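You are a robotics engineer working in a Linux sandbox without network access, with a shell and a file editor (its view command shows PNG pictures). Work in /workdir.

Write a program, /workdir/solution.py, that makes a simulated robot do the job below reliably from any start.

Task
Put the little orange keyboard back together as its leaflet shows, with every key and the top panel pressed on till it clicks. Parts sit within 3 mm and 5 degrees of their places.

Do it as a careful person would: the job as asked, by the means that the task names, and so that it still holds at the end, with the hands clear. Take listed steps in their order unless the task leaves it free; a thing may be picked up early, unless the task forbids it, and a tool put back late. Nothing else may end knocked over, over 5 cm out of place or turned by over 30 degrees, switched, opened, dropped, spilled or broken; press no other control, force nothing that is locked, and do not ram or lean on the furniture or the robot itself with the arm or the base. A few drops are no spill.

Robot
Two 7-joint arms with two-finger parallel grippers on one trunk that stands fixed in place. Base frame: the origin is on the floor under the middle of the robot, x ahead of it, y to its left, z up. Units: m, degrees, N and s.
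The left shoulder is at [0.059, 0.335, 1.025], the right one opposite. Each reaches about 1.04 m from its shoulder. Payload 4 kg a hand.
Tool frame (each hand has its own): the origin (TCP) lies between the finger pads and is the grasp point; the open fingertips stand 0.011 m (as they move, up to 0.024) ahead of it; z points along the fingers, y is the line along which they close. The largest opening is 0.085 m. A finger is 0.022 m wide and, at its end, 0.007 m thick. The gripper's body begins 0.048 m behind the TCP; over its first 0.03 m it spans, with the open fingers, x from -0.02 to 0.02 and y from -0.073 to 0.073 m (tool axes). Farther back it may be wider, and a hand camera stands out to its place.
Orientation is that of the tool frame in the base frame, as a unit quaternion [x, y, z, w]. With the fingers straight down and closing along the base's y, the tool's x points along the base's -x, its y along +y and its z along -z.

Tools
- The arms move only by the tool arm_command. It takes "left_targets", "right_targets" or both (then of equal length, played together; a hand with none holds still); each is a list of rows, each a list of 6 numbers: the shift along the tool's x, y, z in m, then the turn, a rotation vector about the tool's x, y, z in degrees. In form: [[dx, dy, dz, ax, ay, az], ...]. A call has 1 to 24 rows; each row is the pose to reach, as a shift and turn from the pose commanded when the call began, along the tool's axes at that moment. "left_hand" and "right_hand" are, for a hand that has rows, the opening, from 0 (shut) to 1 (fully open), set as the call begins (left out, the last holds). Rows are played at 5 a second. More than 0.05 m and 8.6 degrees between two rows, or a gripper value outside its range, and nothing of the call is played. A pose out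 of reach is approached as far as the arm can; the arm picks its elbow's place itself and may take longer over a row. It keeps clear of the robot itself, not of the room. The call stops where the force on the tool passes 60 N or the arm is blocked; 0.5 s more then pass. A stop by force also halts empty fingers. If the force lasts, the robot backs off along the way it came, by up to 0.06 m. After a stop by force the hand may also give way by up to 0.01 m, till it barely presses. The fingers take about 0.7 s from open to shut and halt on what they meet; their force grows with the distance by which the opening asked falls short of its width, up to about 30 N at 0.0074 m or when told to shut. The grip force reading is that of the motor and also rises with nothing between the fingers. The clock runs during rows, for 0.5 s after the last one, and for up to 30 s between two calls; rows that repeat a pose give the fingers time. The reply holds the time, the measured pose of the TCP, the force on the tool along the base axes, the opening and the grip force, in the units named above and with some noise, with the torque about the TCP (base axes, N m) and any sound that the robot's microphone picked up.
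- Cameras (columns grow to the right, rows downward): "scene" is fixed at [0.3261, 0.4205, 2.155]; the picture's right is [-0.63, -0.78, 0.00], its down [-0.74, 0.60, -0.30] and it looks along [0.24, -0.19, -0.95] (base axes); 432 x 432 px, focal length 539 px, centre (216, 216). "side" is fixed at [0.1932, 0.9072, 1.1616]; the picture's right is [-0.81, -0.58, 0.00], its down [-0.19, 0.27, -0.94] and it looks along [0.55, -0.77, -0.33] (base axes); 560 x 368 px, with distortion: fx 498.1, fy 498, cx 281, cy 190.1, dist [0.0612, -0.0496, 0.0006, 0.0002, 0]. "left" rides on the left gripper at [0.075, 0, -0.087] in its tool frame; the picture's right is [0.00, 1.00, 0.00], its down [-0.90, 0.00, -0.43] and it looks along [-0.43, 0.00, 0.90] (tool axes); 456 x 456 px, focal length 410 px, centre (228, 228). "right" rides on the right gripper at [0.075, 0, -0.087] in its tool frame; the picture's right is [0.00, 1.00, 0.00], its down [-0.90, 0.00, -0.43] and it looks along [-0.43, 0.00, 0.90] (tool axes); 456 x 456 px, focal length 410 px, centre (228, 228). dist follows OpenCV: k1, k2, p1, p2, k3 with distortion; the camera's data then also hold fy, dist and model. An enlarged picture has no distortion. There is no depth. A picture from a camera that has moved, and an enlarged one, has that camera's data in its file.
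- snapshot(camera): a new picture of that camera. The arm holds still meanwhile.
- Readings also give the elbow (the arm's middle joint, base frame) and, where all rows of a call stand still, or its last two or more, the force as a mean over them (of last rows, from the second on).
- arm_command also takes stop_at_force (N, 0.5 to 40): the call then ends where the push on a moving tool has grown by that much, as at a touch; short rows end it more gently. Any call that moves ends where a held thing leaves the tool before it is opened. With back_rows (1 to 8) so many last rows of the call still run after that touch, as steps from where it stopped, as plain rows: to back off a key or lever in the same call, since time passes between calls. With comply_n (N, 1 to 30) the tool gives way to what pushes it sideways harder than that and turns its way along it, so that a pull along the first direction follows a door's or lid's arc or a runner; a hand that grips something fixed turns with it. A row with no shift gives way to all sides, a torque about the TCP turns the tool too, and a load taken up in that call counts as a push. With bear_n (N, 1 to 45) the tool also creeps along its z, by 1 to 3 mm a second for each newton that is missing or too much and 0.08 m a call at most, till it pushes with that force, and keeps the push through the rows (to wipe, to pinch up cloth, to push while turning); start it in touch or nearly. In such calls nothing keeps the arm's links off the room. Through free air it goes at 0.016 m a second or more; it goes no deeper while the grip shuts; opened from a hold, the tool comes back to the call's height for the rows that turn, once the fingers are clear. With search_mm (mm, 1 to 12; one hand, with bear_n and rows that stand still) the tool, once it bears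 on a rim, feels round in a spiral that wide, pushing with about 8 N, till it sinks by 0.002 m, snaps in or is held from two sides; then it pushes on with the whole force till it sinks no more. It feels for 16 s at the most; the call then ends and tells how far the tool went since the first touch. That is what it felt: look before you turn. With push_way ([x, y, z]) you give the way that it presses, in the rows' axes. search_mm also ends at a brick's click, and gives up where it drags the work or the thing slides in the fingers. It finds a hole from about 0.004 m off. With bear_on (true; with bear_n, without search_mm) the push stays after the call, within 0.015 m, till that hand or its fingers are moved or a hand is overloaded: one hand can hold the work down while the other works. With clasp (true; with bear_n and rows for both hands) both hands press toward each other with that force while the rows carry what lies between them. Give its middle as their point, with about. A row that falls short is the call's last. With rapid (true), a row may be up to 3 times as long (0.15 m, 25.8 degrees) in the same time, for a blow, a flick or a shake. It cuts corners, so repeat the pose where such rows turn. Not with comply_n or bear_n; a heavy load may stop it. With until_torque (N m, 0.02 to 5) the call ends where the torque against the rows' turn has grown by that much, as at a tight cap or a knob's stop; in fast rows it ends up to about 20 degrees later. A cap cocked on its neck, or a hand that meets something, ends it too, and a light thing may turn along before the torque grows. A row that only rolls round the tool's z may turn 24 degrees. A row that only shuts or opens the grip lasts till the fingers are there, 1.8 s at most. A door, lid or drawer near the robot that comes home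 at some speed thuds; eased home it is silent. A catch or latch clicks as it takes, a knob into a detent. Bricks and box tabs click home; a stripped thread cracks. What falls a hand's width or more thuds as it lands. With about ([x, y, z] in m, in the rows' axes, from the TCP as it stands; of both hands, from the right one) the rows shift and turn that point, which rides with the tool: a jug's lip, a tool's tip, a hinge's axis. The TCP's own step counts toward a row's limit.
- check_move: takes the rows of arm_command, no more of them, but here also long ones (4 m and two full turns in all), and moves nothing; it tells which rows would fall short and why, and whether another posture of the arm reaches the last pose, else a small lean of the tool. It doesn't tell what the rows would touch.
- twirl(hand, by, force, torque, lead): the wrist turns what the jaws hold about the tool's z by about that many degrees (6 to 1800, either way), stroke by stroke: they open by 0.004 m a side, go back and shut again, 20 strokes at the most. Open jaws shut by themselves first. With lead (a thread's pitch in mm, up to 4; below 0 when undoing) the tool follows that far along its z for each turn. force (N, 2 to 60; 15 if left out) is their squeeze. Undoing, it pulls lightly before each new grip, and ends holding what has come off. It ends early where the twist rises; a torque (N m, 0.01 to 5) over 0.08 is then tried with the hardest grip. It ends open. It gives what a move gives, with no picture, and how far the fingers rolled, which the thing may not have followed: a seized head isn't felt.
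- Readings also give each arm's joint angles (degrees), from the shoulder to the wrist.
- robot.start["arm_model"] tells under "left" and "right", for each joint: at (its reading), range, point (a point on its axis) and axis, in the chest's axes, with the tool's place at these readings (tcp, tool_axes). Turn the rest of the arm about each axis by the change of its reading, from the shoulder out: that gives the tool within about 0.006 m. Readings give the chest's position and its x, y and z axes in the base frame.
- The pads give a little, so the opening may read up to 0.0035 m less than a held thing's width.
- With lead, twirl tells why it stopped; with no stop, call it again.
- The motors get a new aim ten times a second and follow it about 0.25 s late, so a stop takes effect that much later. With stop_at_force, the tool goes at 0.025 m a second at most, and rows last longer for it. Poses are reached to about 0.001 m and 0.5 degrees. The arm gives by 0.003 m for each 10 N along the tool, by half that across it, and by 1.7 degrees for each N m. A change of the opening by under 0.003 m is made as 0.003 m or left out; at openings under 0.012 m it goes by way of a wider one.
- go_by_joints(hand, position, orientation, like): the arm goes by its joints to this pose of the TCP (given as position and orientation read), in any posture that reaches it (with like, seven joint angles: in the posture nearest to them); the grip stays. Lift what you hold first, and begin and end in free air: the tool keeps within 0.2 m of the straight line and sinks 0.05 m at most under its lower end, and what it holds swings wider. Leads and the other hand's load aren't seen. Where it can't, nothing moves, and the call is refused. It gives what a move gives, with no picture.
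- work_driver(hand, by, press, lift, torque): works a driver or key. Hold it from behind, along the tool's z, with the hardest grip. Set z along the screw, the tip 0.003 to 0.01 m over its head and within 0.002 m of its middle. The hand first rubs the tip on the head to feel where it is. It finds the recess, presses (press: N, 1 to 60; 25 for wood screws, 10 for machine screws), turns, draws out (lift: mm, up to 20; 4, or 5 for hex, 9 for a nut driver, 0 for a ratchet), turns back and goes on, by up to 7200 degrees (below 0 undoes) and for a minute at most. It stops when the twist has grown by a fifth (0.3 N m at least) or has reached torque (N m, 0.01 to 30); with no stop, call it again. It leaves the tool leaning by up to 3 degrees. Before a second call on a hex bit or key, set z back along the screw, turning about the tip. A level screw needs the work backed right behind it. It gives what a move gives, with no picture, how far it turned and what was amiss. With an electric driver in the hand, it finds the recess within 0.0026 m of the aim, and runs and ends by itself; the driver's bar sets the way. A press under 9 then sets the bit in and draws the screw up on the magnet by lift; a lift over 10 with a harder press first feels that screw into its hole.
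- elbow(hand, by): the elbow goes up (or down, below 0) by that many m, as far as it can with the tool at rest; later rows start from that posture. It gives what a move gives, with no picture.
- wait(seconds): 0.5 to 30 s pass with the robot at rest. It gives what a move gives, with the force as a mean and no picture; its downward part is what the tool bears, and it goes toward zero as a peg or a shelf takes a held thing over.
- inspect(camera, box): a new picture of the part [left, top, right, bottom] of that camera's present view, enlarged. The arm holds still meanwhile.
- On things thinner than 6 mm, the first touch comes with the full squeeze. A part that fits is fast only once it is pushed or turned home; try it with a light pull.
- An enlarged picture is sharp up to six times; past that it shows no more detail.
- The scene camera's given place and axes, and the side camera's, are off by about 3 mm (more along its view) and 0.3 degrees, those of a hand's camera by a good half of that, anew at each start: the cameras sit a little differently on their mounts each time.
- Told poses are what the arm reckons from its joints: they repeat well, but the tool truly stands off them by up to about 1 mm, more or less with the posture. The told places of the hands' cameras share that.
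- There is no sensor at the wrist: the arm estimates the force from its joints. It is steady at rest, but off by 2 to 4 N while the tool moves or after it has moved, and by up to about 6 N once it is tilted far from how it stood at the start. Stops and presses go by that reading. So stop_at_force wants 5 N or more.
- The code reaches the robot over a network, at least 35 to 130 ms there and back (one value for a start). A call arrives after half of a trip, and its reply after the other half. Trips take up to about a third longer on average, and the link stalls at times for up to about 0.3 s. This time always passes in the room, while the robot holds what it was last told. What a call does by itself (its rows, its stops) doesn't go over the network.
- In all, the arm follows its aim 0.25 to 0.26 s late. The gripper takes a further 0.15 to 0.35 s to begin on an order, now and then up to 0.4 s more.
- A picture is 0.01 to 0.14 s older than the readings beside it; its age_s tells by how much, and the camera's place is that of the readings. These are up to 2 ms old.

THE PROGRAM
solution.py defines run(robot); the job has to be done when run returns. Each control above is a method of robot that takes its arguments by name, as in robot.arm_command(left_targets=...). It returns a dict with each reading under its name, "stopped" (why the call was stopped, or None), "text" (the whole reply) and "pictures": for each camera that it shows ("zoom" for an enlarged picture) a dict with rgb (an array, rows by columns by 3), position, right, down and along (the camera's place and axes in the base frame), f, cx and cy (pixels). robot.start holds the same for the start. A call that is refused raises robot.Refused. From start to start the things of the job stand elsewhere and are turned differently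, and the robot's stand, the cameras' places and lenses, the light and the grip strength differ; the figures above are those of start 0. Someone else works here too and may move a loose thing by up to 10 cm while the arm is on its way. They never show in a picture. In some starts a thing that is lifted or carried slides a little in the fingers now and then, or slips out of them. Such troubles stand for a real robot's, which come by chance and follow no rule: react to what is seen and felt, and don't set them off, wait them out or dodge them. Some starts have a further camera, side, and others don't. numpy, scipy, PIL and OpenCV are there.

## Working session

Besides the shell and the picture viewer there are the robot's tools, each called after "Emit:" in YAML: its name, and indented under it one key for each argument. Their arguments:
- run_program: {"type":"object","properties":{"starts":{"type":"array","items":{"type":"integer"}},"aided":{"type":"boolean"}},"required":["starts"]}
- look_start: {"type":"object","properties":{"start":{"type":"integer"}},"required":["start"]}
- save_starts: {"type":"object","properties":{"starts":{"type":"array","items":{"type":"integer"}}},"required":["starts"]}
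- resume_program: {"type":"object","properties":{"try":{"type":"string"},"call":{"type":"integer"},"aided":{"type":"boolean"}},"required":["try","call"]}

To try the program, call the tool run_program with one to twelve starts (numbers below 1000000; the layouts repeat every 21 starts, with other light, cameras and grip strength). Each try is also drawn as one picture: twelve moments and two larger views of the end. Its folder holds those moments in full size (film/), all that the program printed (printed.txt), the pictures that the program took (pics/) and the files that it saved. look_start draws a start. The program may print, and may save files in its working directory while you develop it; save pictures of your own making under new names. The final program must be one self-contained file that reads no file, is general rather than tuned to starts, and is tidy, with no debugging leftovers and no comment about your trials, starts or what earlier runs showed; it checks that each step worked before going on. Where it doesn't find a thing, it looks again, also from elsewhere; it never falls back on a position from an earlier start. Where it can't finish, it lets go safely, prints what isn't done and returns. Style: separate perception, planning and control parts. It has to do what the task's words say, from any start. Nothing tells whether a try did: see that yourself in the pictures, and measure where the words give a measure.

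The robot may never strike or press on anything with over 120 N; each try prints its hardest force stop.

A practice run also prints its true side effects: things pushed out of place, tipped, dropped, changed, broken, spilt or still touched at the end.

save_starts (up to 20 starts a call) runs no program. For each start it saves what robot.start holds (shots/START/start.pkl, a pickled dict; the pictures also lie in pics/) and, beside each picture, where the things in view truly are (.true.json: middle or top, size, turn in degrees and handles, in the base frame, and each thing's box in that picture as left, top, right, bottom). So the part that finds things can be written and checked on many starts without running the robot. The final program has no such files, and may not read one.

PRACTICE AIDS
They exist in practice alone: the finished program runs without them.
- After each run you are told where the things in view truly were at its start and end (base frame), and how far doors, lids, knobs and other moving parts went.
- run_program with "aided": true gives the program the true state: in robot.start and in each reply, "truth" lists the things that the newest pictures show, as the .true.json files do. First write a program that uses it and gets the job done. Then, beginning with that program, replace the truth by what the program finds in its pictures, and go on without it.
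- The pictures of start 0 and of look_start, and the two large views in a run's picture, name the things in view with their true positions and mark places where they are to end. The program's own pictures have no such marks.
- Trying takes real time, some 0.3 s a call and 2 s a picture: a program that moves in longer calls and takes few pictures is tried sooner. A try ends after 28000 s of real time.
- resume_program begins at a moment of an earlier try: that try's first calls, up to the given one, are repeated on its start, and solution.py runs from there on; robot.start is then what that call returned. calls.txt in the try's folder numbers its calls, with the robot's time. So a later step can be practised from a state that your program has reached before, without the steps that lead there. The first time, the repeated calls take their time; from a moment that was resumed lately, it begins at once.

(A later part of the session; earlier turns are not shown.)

```bash
cd /workdir; cat src/20_fit.py src/30_detect.py
```

```text
# ======================================================================================
# Perception
# ======================================================================================

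class View:
    """A picture of a hand camera, with the camera's pose and the pixels that the fingers hide.

    ahead tells how far the camera truly sits ahead of its told place, along its view.
    """

    def __init__(self, picture, opening, ahead=0.0):
        self.rgb = picture["rgb"].astype(np.float32)
        self.f = float(picture["f"])
        self.centre = np.array([picture["cx"], picture["cy"]]) - 0.5
        if picture.get("dist") is not None:
            lens = np.array([[self.f, 0, self.centre[0]], [0, picture["fy"], self.centre[1]], [0, 0, 1]])
            square = lens.copy()
            square[1, 1] = self.f
            self.rgb = cv2.undistort(self.rgb, lens, np.array(picture["dist"], float), None, square)
        axes = np.stack([picture["right"], picture["down"], picture["along"]], axis=1)
        told = shift(*picture["position"])
        told[:3, :3] = Rotation.from_matrix(axes).as_matrix()
        self.pose, self.tool = told @ shift(z=ahead), told @ inverse(CAMERA_MOUNT)
        self.smooth = cv2.GaussianBlur(self.rgb, (0, 0), 0.6)
        hidden = np.zeros(self.rgb.shape[:2], np.uint8)
        for solid in finger_solids(opening):
            pixels = self.project(apply(self.tool, solid))
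            cv2.fillConvexPoly(hidden, cv2.convexHull(pixels.round().astype(np.int32)), 1)
        margin = 2 * int(self.f * 0.022) + 1
        self.free = 1 - cv2.dilate(hidden, cv2.getStructuringElement(cv2.MORPH_ELLIPSE, (margin, margin)))

    def project(self, points):
        local = apply(inverse(self.pose), points)
        return self.centre + self.f * local[..., :2] / np.maximum(local[..., 2:], 1e-3)

    def on_level(self, pixels, z):
        """Where the rays through these pixels meet a level plane."""
        slopes = (np.asarray(pixels, float) - self.centre) / self.f
        rays = np.concatenate([slopes, np.ones_like(slopes[..., :1])], axis=-1) @ self.pose[:3, :3].T
        return self.pose[:3, 3] + rays * (z - self.pose[2, 3]) / np.minimum(rays[..., 2:], -1e-3)

    def shows(self, pixels, border=3):
        height, width = self.free.shape
        x, y = np.moveaxis(np.round(pixels).astype(int), -1, 0)
        inside = (x >= border) & (y >= border) & (x < width - border) & (y < height - border)
        return inside & (self.free[y.clip(0, height - 1), x.clip(0, width - 1)] > 0)


def sample(image, pixels):
    pixels = pixels.astype(np.float32)
    return cv2.remap(image, pixels[..., 0], pixels[..., 1], cv2.INTER_LINEAR, borderMode=cv2.BORDER_REPLICATE)


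def hidden_by(points, eye, bodies):
    """Which of the points lie behind one of the bodies, given as (shape, pose), seen from the eye."""
    hidden = np.zeros(len(points), bool)
    for shape, pose in bodies:
        ends, start = apply(inverse(pose), points), apply(inverse(pose), eye)
        for faces in shape.faces:
            at_eye = faces[:, :3] @ start + faces[:, 3] + 0.1 * MM
            at_end = ends @ faces[:, :3].T + faces[:, 3] + 0.1 * MM
            share = at_eye / np.where(at_eye == at_end, 1e-12, at_eye - at_end)
            enters = np.where((at_eye > 0) & (at_end <= 0), share, 0).max(1)
            leaves = np.where((at_eye <= 0) & (at_end > 0), share, 1).min(1)
            hidden |= (enters < leaves) & ~((at_eye > 0) & (at_end > 0)).any(1)
    return hidden


class EdgeModel:
    """Points on the edges of a shape, as far as a view shows them; others are bodies that may hide them."""

    STEP = 0.5      # pixels between the samples across an edge

    def __init__(self, view, shape, pose, others=()):
        self.view = view
        keep = view.shows(view.project(apply(pose, shape.points)))
        self.share_in_view = keep.mean()
        keep[keep] = ~hidden_by(apply(pose, shape.points[keep]), view.pose[:3, 3], [(shape, pose), *others])
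        self.points, self.tangents, self.numbers = shape.points[keep], shape.tangents[keep], shape.numbers[keep]

    def lay(self, pose):
        """The points' pixels, the edges' directions there, and how a twist moves them crosswise."""
        view = self.view
        pixels = view.project(apply(pose, self.points))
        along = view.project(apply(pose, self.points + 1e-4 * self.tangents)) - pixels
        along /= np.linalg.norm(along, axis=1, keepdims=True) + 1e-12
        across = np.stack([-along[:, 1], along[:, 0]], axis=1)
        to_camera = inverse(view.pose) @ pose
        local = apply(to_camera, self.points)
        slope = np.column_stack([across, -(across * local[:, :2]).sum(1) / local[:, 2]]) * view.f / local[:, 2:]
        slope = slope @ to_camera[:3, :3]
        return pixels, along, across, np.hstack([slope, np.cross(self.points, slope)])

    def contrast(self, pixels, along, across, reach):
        """The colour change per pixel, relative to the brightness, on a line across each point."""
        offsets = np.arange(-reach - self.STEP, reach + 1.5 * self.STEP, self.STEP)
        line = pixels[:, None] + offsets[None, :, None] * across[:, None]
        colours = sum(sample(self.view.smooth, line + side * along[:, None]) for side in (-1.5, 0, 1.5)) / 3
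        change = np.linalg.norm(colours[:, 2:] - colours[:, :-2], axis=2) / (2 * self.STEP)
        brightness = cv2.GaussianBlur(colours[:, 1:-1].mean(2), (49, 1), 8)
        return change / (brightness + 60), offsets[1:-1]

    def search(self, pose, spans):
        """The best pose on a grid of twists; spans gives the half range of each of the six."""
        pixels, along, across, slopes = self.lay(pose)
        effect = np.sqrt((slopes ** 2).max(0)) * spans
        counts = np.ceil(effect / 1.5)
        while np.prod(2 * counts + 1) > 30000:
            counts = np.ceil(counts * 0.85 - 0.01)
        grid = np.array(list(itertools.product(*(np.linspace(-s, s, 2 * int(c) + 1) for s, c in zip(spans, counts)))))
        reach = int(min(effect.sum(), 80)) + 2
        contrast, _ = self.contrast(pixels, along, across, reach)
        strength = cv2.GaussianBlur((contrast / (contrast + 0.08)).astype(np.float32), (9, 1), 1.5)
        weights = np.bincount(self.numbers)[self.numbers] ** -0.3
        scores = np.zeros(len(grid))
        for row, slope, weight in zip(strength, slopes, weights):
            scores += weight * row[((grid @ slope + reach) / self.STEP).round().astype(int).clip(0, len(row) - 1)]
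        return pose @ twist(grid[scores.argmax()])

    def measure(self, pose, reach):
        """How far from each point the picture's edge lies, how clear it is, and the slopes of that."""
        pixels, along, across, slopes = self.lay(pose)
        contrast, offsets = self.contrast(pixels, along, across, reach + 1)
        middle = contrast[:, 1:-1]
        peaks = (middle >= contrast[:, :-2]) & (middle > contrast[:, 2:])
        best = (peaks * np.sqrt(middle) * np.exp(-0.5 * (offsets[1:-1] / reach) ** 2)).argmax(1)
        rows = np.arange(len(best))
        before, top, after = (contrast[rows, best + n] for n in range(3))
        fine = 0.5 * (after - before) / np.maximum(2 * top - before - after, 1e-6)
        clear = peaks[rows, best] * np.clip((top - 0.02) / 0.06, 0, 1)
        return offsets[best + 1] + self.STEP * fine.clip(-1, 1), clear, slopes


class Thing:
    """A shape at a pose, with the share of its visible edges that the picture bore out."""

    def __init__(self, shape, pose, support=0.0, share_in_view=0.0):
        self.shape, self.kind, self.pose = shape, shape.kind, pose
        self.support, self.share_in_view = support, share_in_view

    def covers(self, point):
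        local = apply(inverse(self.pose), point)[:2]
        return bool(np.all((local > self.shape.low[:2]) & (local < self.shape.high[:2])))


def per_axis(x, y, z, roll, pitch, yaw):
    """Six tolerances, given in mm and degrees, as a twist."""
    return np.r_[np.array([x, y, z]) * MM, np.radians([roll, pitch, yaw])]


def fit_pose(view, shape, guess, spread, spans=None, others=(), axes=np.eye(4)):
    """Fit the edges of a shape to a view, and give the thing that was seen.

    spread tells how far the pose is likely to be from the guess and spans how far to search,
    both along the axes, which are given in the thing's own; others are bodies that may hide it.
    """
    about_axes = shape.moved(inverse(axes))
    pose = guess = guess @ axes
    model = EdgeModel(view, about_axes, pose, others)
    if spans is not None and len(model.points) >= 12:
        pose = model.search(pose, spans)
        model = EdgeModel(view, about_axes, pose, others)
    if len(model.points) < 12:
        return Thing(shape, guess @ inverse(axes))
    stiffness = np.diag(1 / spread ** 2)
    per_mm = MM * view.f / np.linalg.norm(pose[:3, 3] - view.pose[:3, 3])
    widest, narrowest = max(3.0, 2 * per_mm), max(1.2, 0.5 * per_mm)
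    for reach in np.geomspace(widest, narrowest, 6).tolist() + [narrowest]:
        offsets, clear, slopes = model.measure(pose, reach)
        weights = clear / (1 + (offsets / (0.4 * reach)) ** 2) / 1.2 ** 2
        normal = slopes.T @ (slopes * weights[:, None]) + stiffness
        pull = slopes.T @ (weights * offsets) - stiffness @ untwist(inverse(guess) @ pose)
        pose = pose @ twist(np.linalg.solve(normal, pull))
    offsets, clear, _ = model.measure(pose, 1.25 * narrowest)
    weights = np.bincount(model.numbers)[model.numbers] ** -0.6
    support = np.average(np.minimum(2 * clear, 1) * (np.abs(offsets) < narrowest), weights=weights)
    return Thing(shape, pose @ inverse(axes), support, model.share_in_view)


def colour_masks(view, table_z):
    """The pixels of each colour of thing, and of the bare table, judged against the table's own colour."""
    rows, columns = np.indices(view.free.shape)
    ground = view.on_level(np.stack([columns, rows], axis=-1), table_z)
    rgb = cv2.GaussianBlur(view.rgb, (0, 0), 0.9) + 4
    greenish = (view.free > 0) & (rgb[..., 1] > np.maximum(rgb[..., 0], rgb[..., 2]) * 0.97)
    near = np.linalg.norm(ground[..., :2] - WORK_MIDDLE, axis=-1) < 0.6
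    mat = np.median(rgb[greenish & near] if (greenish & near).sum() > 500 else rgb.reshape(-1, 3), axis=0)
    level = np.log(rgb / mat)
    red, blue, light = level[..., 0] - level[..., 1], level[..., 2] - level[..., 1], level.mean(2)
    bare = ((red < 0.07) & (blue > -0.15) & (np.abs(light + 0.2) < 0.65) & (view.free > 0)).astype(np.float32)
    light -= cv2.GaussianBlur(light * bare, (0, 0), 18) / (cv2.GaussianBlur(bare, (0, 0), 18) + 0.02)
    orange = (red > 0.45) & (blue < -0.1)
    white = (light > 0.33) & ~orange
    green = (red + blue < -0.22) & (red < -0.1) & (light > -0.9)
    black = ((light < -0.6) | (red > 0.09)) & ~orange & ~green & (light < 0.55)
    return {"orange": orange, "white": white, "black": black, "grey": white | black,
            "bare": ~(orange | white | green | black)}


class Plan:
    """A view laid out flat on a level, as a map whose rows run along x and columns along y."""

    CELL = 2 * MM

    def __init__(self, view, z):
        middle = view.on_level(view.centre, z)[:2]
        corners = view.on_level(view.centre * [[0, 0], [0, 2], [2, 0], [2, 2]], z)[:, :2]
        corners = corners.clip(middle - 0.45, middle + 0.45)
        self.origin = corners.min(0)
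        cells = np.moveaxis(np.indices((np.ptp(corners, axis=0) / self.CELL).astype(int)), 0, -1)
        self.pixels = view.project(np.dstack([self.origin + cells * self.CELL, np.full(cells.shape[:2], z)]))
        self.seen = view.shows(self.pixels)

    def lay_out(self, mask):
        return sample(mask.astype(np.float32), self.pixels) * self.seen

    def fill(self, outline):
        mask = np.zeros(self.seen.shape, np.uint8)
        corners = (np.asarray(outline)[:, :2] - self.origin)[:, ::-1] / self.CELL
        return cv2.fillPoly(mask, [(corners * 16).round().astype(np.int32)], 1, shift=4) > 0


@functools.lru_cache(maxsize=None)
def stencil(shape, yaw):
    """Weights that add up to 1 on the shape's colour patches and take off for that colour around them."""
    radius = int(max(np.linalg.norm(patch[:, :2], axis=1).max() for patch in shape.patches) / Plan.CELL) + 5
    fine = np.zeros((4 * (2 * radius + 1),) * 2, np.uint8)
    for patch in shape.patches:
        corners = apply(turn("z", yaw), patch)[:, 1::-1] / Plan.CELL * 4 + len(fine) / 2 - 0.5
        cv2.fillPoly(fine, [corners.round().astype(np.int32)], 1)
    rim = cv2.dilate(fine, cv2.getStructuringElement(cv2.MORPH_ELLIPSE, (29, 29))) - fine
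    weights = fine / fine.sum() - 0.7 * rim / rim.sum()
    return 16 * cv2.resize(weights.astype(np.float32), None, fx=0.25, fy=0.25, interpolation=cv2.INTER_AREA)


def proposals(view, mask, shape, table_z, most=30):
    """Poses on the table at which the mask looks like the shape from above, the best first."""
    plan = Plan(view, table_z + shape.patches[0][0, 2])
    laid = plan.lay_out(mask)
    if laid.sum() < 50:
        return
    yaws = np.arange(-90, 90, 4)
    scores = np.array([cv2.filter2D(laid, -1, stencil(shape, yaw), borderType=cv2.BORDER_CONSTANT) for yaw in yaws])
    best, best_yaw = scores.max(0), yaws[scores.argmax(0)]
    for _ in range(most):
        cell = np.unravel_index(best.argmax(), best.shape)
        if best[cell] < 0.36:
            return
        pose = flat(*(plan.origin + np.array(cell) * plan.CELL), table_z, best_yaw[cell])
        best[plan.fill(apply(pose, rectangle(-0.04, 0.04, -0.011, 0.011, 0)))] = 0
        yield pose


ON_TABLE = per_axis(10, 10, 2, 0.25, 0.25, 5)


def brightness_step(view, shape, pose):
    """The share of a white key's outline at which the picture is clearly brighter inside than outside."""
    model = EdgeModel(view, shape, pose)
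    if len(model.points) == 0:
        return 0.0
    pixels, _, outward, _ = model.lay(pose)
    inside, outside = (sample(view.smooth, pixels[None] + side * outward).mean(2) + 20 for side in (-1.5, 1.5))
    return np.mean(np.minimum(np.log(inside / outside) / 0.3, 1))


def identify(view, shapes, guess, spans):
    """The thing of one of these shapes, lying either way round near the guess, that fits the view best."""
    things = []
    for shape in shapes:
        for about in (0, 180)[:1 if shape.kind in ("board", "end key") else 2]:
            thing = fit_pose(view, shape, guess @ turn("z", about), ON_TABLE, spans)
            if shape.colour == "white":
                thing.support = (thing.support + 2 * brightness_step(view, shape, thing.pose)) / 3
            things.append(thing)
    return max(things, key=lambda thing: thing.support)


def silhouette(view, shape, pose, margin=2):
    mask = np.zeros(view.free.shape, np.uint8)
    cv2.fillConvexPoly(mask, cv2.convexHull(view.project(shape.corners(pose)).round().astype(np.int32)), 1)
    return cv2.dilate(mask, np.ones((2 * margin + 1,) * 2, np.uint8)) > 0


def colour_share(view, mask, shape, pose):
    """How much of the shape's colour patches, as far as they are in view, the mask covers."""
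    patches = np.zeros(view.free.shape, np.uint8)
    for patch in shape.patches:
        cv2.fillPoly(patches, [view.project(apply(pose, patch)).round().astype(np.int32)], 1)
    return (patches & view.free & mask).sum() / max((patches & view.free).sum(), 1)


def free_sides(view, bare, shape, pose, margin):
    """How many of the shape's four sides show bare table beside them."""
    low, high = shape.low - margin, shape.high + margin
    count = 0
    for start, end in loop(rectangle(low[0], high[0], low[1], high[1], 0)):
        line = np.linspace(start, end, 14)[2:-2]
        pixels = view.project(apply(pose, [line, line + (0, 0, shape.high[2])]))
        count += (view.shows(pixels, 1) & (sample(bare.astype(np.float32), pixels) > 0.5)).any(0).mean() > 0.45
    return count


def detect(view, table_z, families, known=()):
    """The things that lie on the table in this view, apart from the known ones.

    families are lists of shapes that look alike.
    """
    masks = colour_masks(view, table_z)
    explained = np.zeros(view.free.shape, bool)
    for thing in known:
        explained |= silhouette(view, thing.shape, thing.pose)
    found = []
    for shapes in families:
        mask = masks[shapes[0].colour]
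        spans = per_axis(24 if shapes[0].colour == "orange" else 14, 8, 0, 0, 0, 4)
        for guess in proposals(view, mask & ~explained, shapes[0], table_z):
            if (any(thing.covers(guess[:3, 3]) for thing in [*known, *found])
                    or free_sides(view, masks["bare"], shapes[0], guess, 9 * MM) < 2):
                continue
            thing = identify(view, shapes, guess, spans)
            sides = free_sides(view, masks["bare"], thing.shape, thing.pose, 5 * MM)
            if (thing.support * thing.share_in_view > {4: 0.68, 3: 0.82, 2: 0.9}.get(sides, 1)
                    and colour_share(view, mask & ~explained, thing.shape, thing.pose) > 0.55):
                found.append(thing)
                explained |= silhouette(view, thing.shape, thing.pose)
    return found
```

```bash
cd /workdir; cat src/35_bench.py src/40_plan.py
```

```text
class Ground:
    """A map of where the table has shown nothing but its bare top and the things of the job."""

    CELL = 4 * MM
    ORIGIN = WORK_MIDDLE - (0.4, 0.8)

    def __init__(self):
        self.open = np.zeros((200, 400), bool)
        self.distance = np.zeros(self.open.shape)

    def add(self, view, table_z, things):
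        mask = colour_masks(view, table_z)["bare"]
        for thing in things:
            mask |= silhouette(view, thing.shape, thing.pose, 5)
        cells = self.ORIGIN + np.moveaxis(np.indices(self.open.shape), 0, -1) * self.CELL
        pixels = view.project(np.dstack([cells, np.full(self.open.shape, table_z)]))
        self.open |= view.shows(pixels) & (sample(mask.astype(np.float32), pixels) > 0.5)
        without_specks = cv2.morphologyEx(self.open.astype(np.uint8), cv2.MORPH_CLOSE, np.ones((3, 3), np.uint8))
        self.distance = (cv2.distanceTransform(without_specks, cv2.DIST_L2, 5) - 1) * self.CELL

    def clearance(self, points):
        cells = ((points[:, :2] - self.ORIGIN) / self.CELL).round().astype(int).clip(0, np.array(self.open.shape) - 1)
        return self.distance[cells[:, 0], cells[:, 1]].min()


class Bench:
    """What is known of the table and of the things on it."""

    def __init__(self):
        self.table_z = None
        self.things = []
        self.assembly = SHAPES["case"]      # the case with the parts that are home
        self.ground = Ground()

    @property
    def case(self):
        return next((thing for thing in self.things if thing.kind == "case"), None)

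    def family(self, kind):
        if kind == "case":
            return [self.assembly]
        return [SHAPES[name] for name in (WHITE_KEYS if kind in WHITE_KEYS else [kind])]

    def replace(self, old, new=None):
        self.things = [thing for thing in self.things if thing is not old] + [new] * (new is not None)

    def seat(self, shape, place):
        self.assembly = self.assembly.joined(shape.moved(place))
        self.replace(self.case, Thing(self.assembly, self.case.pose))

    def measure_height(self, view):
        """Take the table's height from the size of the case in a view, if it shows there."""
        for z in USUAL_TABLE_HEIGHTS:
            for case in detect(view, z, [self.family("case")]):
                self.table_z = fit_pose(view, case.shape, case.pose, per_axis(10, 10, 30, 0.25, 0.25, 5)).pose[2, 3]
                return

    def see_again(self, view, thing):
        """The thing as the view shows it near its last place, or None."""
        spans = per_axis(8, 8, 3, 0, 0, 3)
        if thing.kind == "case":
            seen = fit_pose(view, thing.shape, thing.pose, ON_TABLE, spans)
        else:
            seen = identify(view, self.family(thing.kind), thing.pose, spans)
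        return seen if seen.support > (0.9 if thing.shape.colour == "white" else 0.68) else None

    def take_in(self, view):
        """Bring all that the view shows up to date."""
        for thing in list(self.things):
            if view.shows(view.project(apply(thing.pose, thing.shape.points))).mean() > 0.9:
                self.replace(thing, self.see_again(view, thing))
        families = [self.family(kind) for kind in ("case", "panel", "C key", "board", "black key")]
        for new in detect(view, self.table_z, families, self.things):
            for old in list(self.things):
                if new.covers(old.pose[:3, 3]) or old.kind == new.kind in ("case", "panel", "board", "end key"):
                    self.replace(old)
            if new.kind == "end key" and abs(yaw_of(new.pose)) > 90:
                new.pose = new.pose @ turn("z", 180)
            self.things.append(new)
        self.ground.add(view, self.table_z, self.things)

    def see_case(self, view, place, others=(), slack=5):
        """Measure the case around one of its places; slack is how far off it may be, in mm."""
        spread = per_axis(slack, slack, min(slack, 2), 0.3, 0.3, slack / 4)
        spans = per_axis(slack, slack, 0, 0, 0, slack / 4) if slack > 1 else None
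        seen = fit_pose(view, self.assembly, self.case.pose, spread, spans, others, shift(*place[:3, 3]))
        log('   case', view.n, mmdeg(inverse(self.case.pose) @ seen.pose), seen.support)  #DBG
        if seen.support > 0.6:
            self.replace(self.case, seen)
        return seen.support > 0.6

    def see_at_place(self, view, shape, place):
        """A part as it sits at or just over its place; its pose is given from that place."""
        goal = self.case.pose @ place
        seen = fit_pose(view, shape, goal @ shift(z=2 * MM), per_axis(2, 2, 4, 1, 3, 2), per_axis(3, 3, 6, 0, 0, 0),
                        [(self.assembly, self.case.pose)])
        seen.pose = inverse(goal) @ seen.pose
        log('   at place', view.n, mmdeg(seen.pose), seen.support)  #DBG
        return seen


class Held:
    """A part between the fingers, and where it sits there."""

    def __init__(self, view, shape, grip):
        """The view is taken with the fingers just shut and the part still at rest."""
        self.shape, self.grip = shape, grip
        seen = fit_pose(view, shape, view.tool @ inverse(grip.tool), per_axis(4, 3, 2.5, 0.4, 0.4, 1),
                        per_axis(5, 3, 3, 0, 0, 1), axes=grip.axes)
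        self.in_hand, self.support = inverse(view.tool) @ seen.pose, seen.support
        log('   gripped', view.n, mmdeg(grip.tool @ self.in_hand), seen.support)  #DBG

    def see(self, view):
        """The part as the view shows it, or None. It can slide only along the pads."""
        guess, axes = view.tool @ self.in_hand, self.grip.axes
        seen = fit_pose(view, self.shape, guess, per_axis(1.5, 0.7, 1.5, 0.3, 1.5, 0.4), axes=axes)
        for pitch in (0, -6, 6, -14, 14) if seen.support < self.support - 0.08 else ():
            slid = fit_pose(view, self.shape, guess @ axes @ turn("y", pitch) @ inverse(axes),
                            per_axis(8, 1, 5, 0.5, 5, 0.7), per_axis(10, 1, 4, 0, 3, 0), axes=axes)
            if slid.support > seen.support + 0.04:
                seen = slid
        log('   held', view.n, mmdeg(inverse(guess @ axes) @ seen.pose @ axes), seen.support)  #DBG
        if seen.support < 0.55:
            return None
        self.in_hand = inverse(view.tool) @ seen.pose
        return seen


# ======================================================================================
# Planning
# ======================================================================================

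CAMERA_DOWN = 25.42     # at this tilt of the tool its camera looks straight down


def tool_at(point, heading, tilt, opening, lean=0.0):
    """The tool pose that has the fingertips' lowest edge at the point.

    The fingers point down and, by the tilt, toward the heading; the camera is on that side too.
    """
    attitude = turn("z", heading) @ turn("x", lean) @ turn("y", -tilt) @ turn("x", 180)
    return shift(*point) @ attitude @ shift(PAD_HALF, 0, -fingertip(opening))


def camera_at(x, y, z, heading=0.0, tilt=CAMERA_DOWN):
    """The tool pose that has the camera at this place."""
    attitude = tool_at((0, 0, 0), heading, tilt, 0)
    attitude[:3, 3] = 0
    return shift(x, y, z) @ attitude @ shift(*-CAMERA_MOUNT[:3, 3])


def raised(pose, by):
    return shift(0, 0, by) @ pose


def grounded(pose, z):
    """The pose of a thing that rests on a level."""
    return flat(pose[0, 3], pose[1, 3], z, yaw_of(pose))


SHOULDERS = {"left": np.array([0.059, 0.335, 1.025]), "right": np.array([0.059, -0.335, 1.025])}
UPPER_ARM, FOREARM = 0.42, 0.315
STRETCH = 0.72          # the farthest that a wrist is asked to go from its shoulder
CARRY = 0.06            # parts are carried this high above the table
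HOVER = 0.08            # and looked at from this far above the grip
ROOM = 2.5 * MM         # the fingers keep at least this far from other things


def within_reach(hand, tools, spare=0.0):
    """Whether the arm, with its elbow up, can take all of these tool poses."""
    for tool in tools:
        line = apply(tool, (0, 0, -WRIST_BACK)) - SHOULDERS[hand]
        length = np.linalg.norm(line)
        if not 0.3 < length < STRETCH - spare or abs(yaw_of(tool)) > 150:
            return False
        slope = np.arcsin(line[2] / length)
        slope -= np.arccos((FOREARM ** 2 + length ** 2 - UPPER_ARM ** 2) / (2 * FOREARM * length))
        forearm = np.r_[line[:2] / np.linalg.norm(line[:2]) * np.cos(slope), np.sin(slope)]
        if forearm @ tool[:3, 2] < np.cos(np.radians(108)):
            return False
    return True


class Chain:
    """The joints of an arm, from the robot's own model."""

    ELBOW_OUT = 0.38    # furniture may stand beside the shoulders, so the elbows should stay inside of this

    def __init__(self, start, hand):
        model, chest = start["arm_model"][hand], shift(*start["chest position"])
        chest[:3, :3] = np.transpose(start["chest axes"])
        tool = shift(*model["tcp"])
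        tool[:3, :3] = Rotation.from_matrix(np.transpose(model["tool_axes"])).as_matrix()
        self.at, self.limits, self.tool = np.array(model["at"]), np.transpose(model["range"]), chest @ tool
        self.points, self.axes = apply(chest, model["point"]), np.array(model["axis"]) @ chest[:3, :3].T
        self.side = np.sign(SHOULDERS[hand][1])

    def place(self, joints):
        """The tool's pose and the elbow's position at these joint angles."""
        turns = Rotation.from_rotvec(self.axes * np.radians(joints - self.at)[:, None]).as_matrix()
        poses = [np.eye(4)]
        for point, matrix in zip(self.points, turns):
            joint = shift(*(point - matrix @ point))
            joint[:3, :3] = matrix
            poses.append(poses[-1] @ joint)
        return poses[-1] @ self.tool, apply(poses[3], self.points[3])

    def posture(self, tool):
        """Joint angles for a tool pose, with the elbow up and inboard and the wrist unwound."""
        def errors(joints):
            pose, elbow = self.place(joints)
            miss = untwist(inverse(tool) @ pose) * np.repeat((1e4, 2e3), 3)
            return np.r_[miss, 500 * max(self.side * elbow[1] - self.ELBOW_OUT, 0), joints[2::2] * (1, 0.25, 0.2)]

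        found = [least_squares(errors, [1, 40, 1, 90, 1, wrist, 1], bounds=self.limits, ftol=1e-4, max_nfev=60)
                 for wrist in (40, -40)]
        return min(found, key=lambda result: result.cost).x


def along_lines(pairs):
    """Points at most 4 mm apart on the lines between pairs of points."""
    return np.vstack([np.linspace(a, b, int(np.linalg.norm(np.subtract(a, b)) / (4 * MM)) + 2) for a, b in pairs])


@functools.lru_cache(maxsize=None)
def hand_points(opening):
    body = np.array(block(-0.022, 0.022, -0.06, 0.06, -0.08, -0.048))
    return along_lines(pair for solid in finger_solids(opening) + [body] for pair in itertools.combinations(solid, 2))


@functools.lru_cache(maxsize=None)
def foot_points(shape):
    low, high = shape.low, shape.high
    return along_lines(loop(rectangle(low[0], high[0], low[1], high[1], 4 * MM)))


def clearance(points, things):
    """How far the points stay from the things, up to 2 cm; below zero if they reach into one."""
    least = 0.02
    for thing in things:
        local = apply(inverse(thing.pose), points)
        near = local[np.all((local > thing.shape.low - 0.02) & (local < thing.shape.high + 0.02), axis=1)]
        for faces in thing.shape.faces if len(near) else ():
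            least = min(least, (near @ faces[:, :3].T + faces[:, 3]).max(1).min())
    return least


def sweep_clearance(bench, thing, poses):
    """The room around a thing as it slides over the table through these poses."""
    points = np.vstack([apply(pose, foot_points(thing.shape)) for pose in poses])
    return min(bench.ground.clearance(points), clearance(points, [other for other in bench.things if other is not thing]))


class Grip:
    """A way to hold a part: axes at the fingertips, x along the pads, and the tool's tilt. Sizes in mm.

    With a skew the fingers come down turned by that much, and swing the part into line as they shut.
    """

    def __init__(self, point, heading, tilt, width, cost, gap=5.5, skew=0):
        self.axes, self.width, self.cost, self.skew = flat(*np.array(point) * MM, heading), width * MM, cost, skew
        self.tool = self.axes @ tool_at((0, 0, 0), 0, tilt, self.width)
        self.opening = ((width + 16 * np.sin(np.radians(abs(skew)))) / np.cos(np.radians(skew)) + 2 * gap) * MM
        self.swings = [self.axes @ turn("z", angle) @ inverse(self.axes)
                       for angle in np.linspace(0, skew, abs(skew) // 4 + 1)]


@functools.lru_cache(maxsize=None)
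def grips(kind):
    """The grips that leave the fingers room at a part's place in the case, the best first."""
    if kind == "board":
        found = [Grip((x, 0, 3.2), 0, tilt, 13, abs(skew) / 20 + abs(x + 20) / 30 + abs(tilt - 45) / 5, skew=skew)
                 for x in (-20, -38, 0, -55) for tilt in (45, 50) for skew in range(-55, 56, 5)]
    elif kind == "panel":
        found = [Grip((0, -back * side, 7.5), 90 * side, tilt, 55.6, back / 20 + abs(tilt - 42) / 8)
                 for side in (-1, 1) for back in (10, 30, 45) for tilt in (30, 35, 40, 45, 50, 55)]
    else:
        black = kind == "black key"
        spots = (-28, -12, 4) if black else (-46, -56)
        found = [Grip((x, 0, 14 if black else 10.5), 0, tilt, 11 if black else 22.2,
                      number + (tilt - 40) / 10 + (5.5 - gap), gap)
                 for number, x in enumerate(spots) for tilt in (40, 45, 50, 55) for gap in (5.5, 3.5)]
    return sorted(found, key=lambda grip: grip.cost)


def stations(kind):
    """Where a held part pauses on its way down, as shifts from its place; at the last it is let go."""
    heights = {"board": (34, 12, 1), "black key": (30, 13, 5.5), "panel": (22, 14, 4)}.get(kind, (30, 19, 5))
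    poses = [shift(z=height * MM) for height in heights]
    if kind == "panel":
        poses[0] = shift(x=-55 * MM) @ poses[0]
    return poses


class Pick:
    """Which hand takes a thing how, and to which place of the case it goes."""

    def __init__(self, thing, about, grip, hand, place, room):
        self.thing, self.about, self.grip, self.hand, self.place, self.room = thing, about, grip, hand, place, room
        self.merit = min(room, 2 * ROOM) / MM - grip.cost

    def tool(self, pose):
        return pose @ self.about @ self.grip.swings[-1] @ self.grip.tool


def ways_round(kind):
    return [np.eye(4), turn("z", 180)] if kind == "board" else [np.eye(4)]


def hands_for(grip, goal, kind, spare=0.0):
    """The hands that can set a part on its goal with this grip."""
    tools = [goal @ station @ grip.tool for station in stations(kind)]
    return [hand for hand in SHOULDERS if within_reach(hand, tools, spare)]


def plan_pick(bench, thing, place, pose=None, spare=0.0):
    """The best way to take a thing to a place of the case, as it lies or if it lay at the pose; or None."""
    pose = grounded(thing.pose, bench.table_z) if pose is None else pose
    others = [other for other in bench.things if other is not thing]
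    best = None
    for grip, about in itertools.product(grips(thing.kind), ways_round(thing.kind)):
        if best and best.merit > 2 * ROOM / MM - grip.cost:
            break
        tool = pose @ about @ grip.swings[-1] @ grip.tool
        hands = [hand for hand in SHOULDERS if within_reach(hand, (tool, raised(tool, HOVER)), spare)]
        choices = [(hand, place @ way) for way in ways_round(thing.kind) if hands
                   for hand in hands_for(grip, bench.case.pose @ place @ way, thing.kind) if hand in hands]
        if choices:
            room = clearance(apply(tool, hand_points(grip.opening)), others)
            if grip.skew:
                room = min(room, sweep_clearance(bench, thing, [pose @ about @ swing for swing in grip.swings]))
            hand, turned = min(choices, key=lambda choice: np.linalg.norm(SHOULDERS[choice[0]] - tool[:3, 3]))
            pick = Pick(thing, about, grip, hand, turned, room)
            best = pick if best is None or pick.merit > best.merit else best
    return best


def plan_touch(axes, opening, hands, ends=()):
    """A hand and its tool pose for touching down at the axes, and sliding on to the ends; or None."""
    for tilt, hand in itertools.product((30, 40, 48, 55), hands):
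        tools = [pose @ tool_at((0, 0, 0), 0, tilt, opening) for pose in (axes, raised(axes, 0.05), *ends)]
        if within_reach(hand, tools, spare=0.005):
            return hand, tools[0]
    return None


def press_spots(kind):
    """Where to press a part home, in its own axes: first where that should do, then over each of its pegs."""
    spots = {"black key": [(-6, 0, 25.9), (18, 0, 25.9), (-32, 0, 25.9)],
             "panel": [(8, 2, 16.5), (8, 78, 16.5), (-16, -78, 16.5)]}.get(kind, [(-46, 0, 16), (60, 0, 16)])
    return [shift(*np.array(spot) * MM) for spot in spots]


DRAG_OPENING = 0.06
DRAG_SPOTS = {"board": flat(0, 0, 11 * MM, 90), "panel": shift(-13 * MM, 0, 16.5 * MM),
              "case": shift(72 * MM, 0, DECK_Z * MM)}


def plan_drag(bench, thing, is_good, cell):
    """The shortest clear way to slide a thing to a pose that is good, as a hand, its tool pose and shifts."""
    pose = grounded(thing.pose, bench.table_z)
    axes = pose @ DRAG_SPOTS[thing.kind]
    if abs(yaw_of(axes)) > 90:
        axes = axes @ turn("z", 180)
    hands = sorted(SHOULDERS, key=lambda hand: np.linalg.norm(SHOULDERS[hand] - axes[:3, 3]))
    needed = min(2 * ROOM, sweep_clearance(bench, thing, [pose]) - MM)
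    offsets = [np.array([x, y, 0]) * cell for x in range(-14, 4) for y in range(-12, 13) if x or y]
    for offset in sorted(offsets, key=np.linalg.norm):
        if sweep_clearance(bench, thing, [shift(*offset) @ pose]) < 2 * ROOM or not is_good(shift(*offset) @ pose):
            continue
        for legs in ([offset], [offset * (0, 1, 0), offset * (1, 0, 0)], [offset * (1, 0, 0), offset * (0, 1, 0)]):
            corners = np.cumsum([np.zeros(3)] + legs, axis=0)
            poses = [shift(*point) @ pose for point in along_lines(zip(corners, corners[1:]))]
            touch = plan_touch(axes, DRAG_OPENING, hands, [shift(*corner) @ axes for corner in corners])
            if touch and sweep_clearance(bench, thing, poses) > needed:
                return (*touch, legs)
    return None


def bare_spot(bench, hand):
    """Axes on the bare table, well clear of everything, that the hand can touch."""
    spots = [np.array([x, y, bench.table_z]) for x in np.arange(0.54, 0.85, 0.02) for y in np.arange(-0.5, 0.7, 0.02)]
    middle = (bench.case.pose[:3, 3] + SHOULDERS[hand] * (0, 1, 0) + bench.case.pose[:3, 3] * (1, 0, 1)) / 2
    for spot in sorted(spots, key=lambda spot: np.linalg.norm(spot - middle)):
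        tool = tool_at(spot, 0, 40, 0)
        if (bench.ground.clearance(spot[None]) > 0.025 and within_reach(hand, [tool])
                and clearance(apply(raised(tool, -0.005), hand_points(0.0)), bench.things) > 0.015):
            return tool
    return None
```

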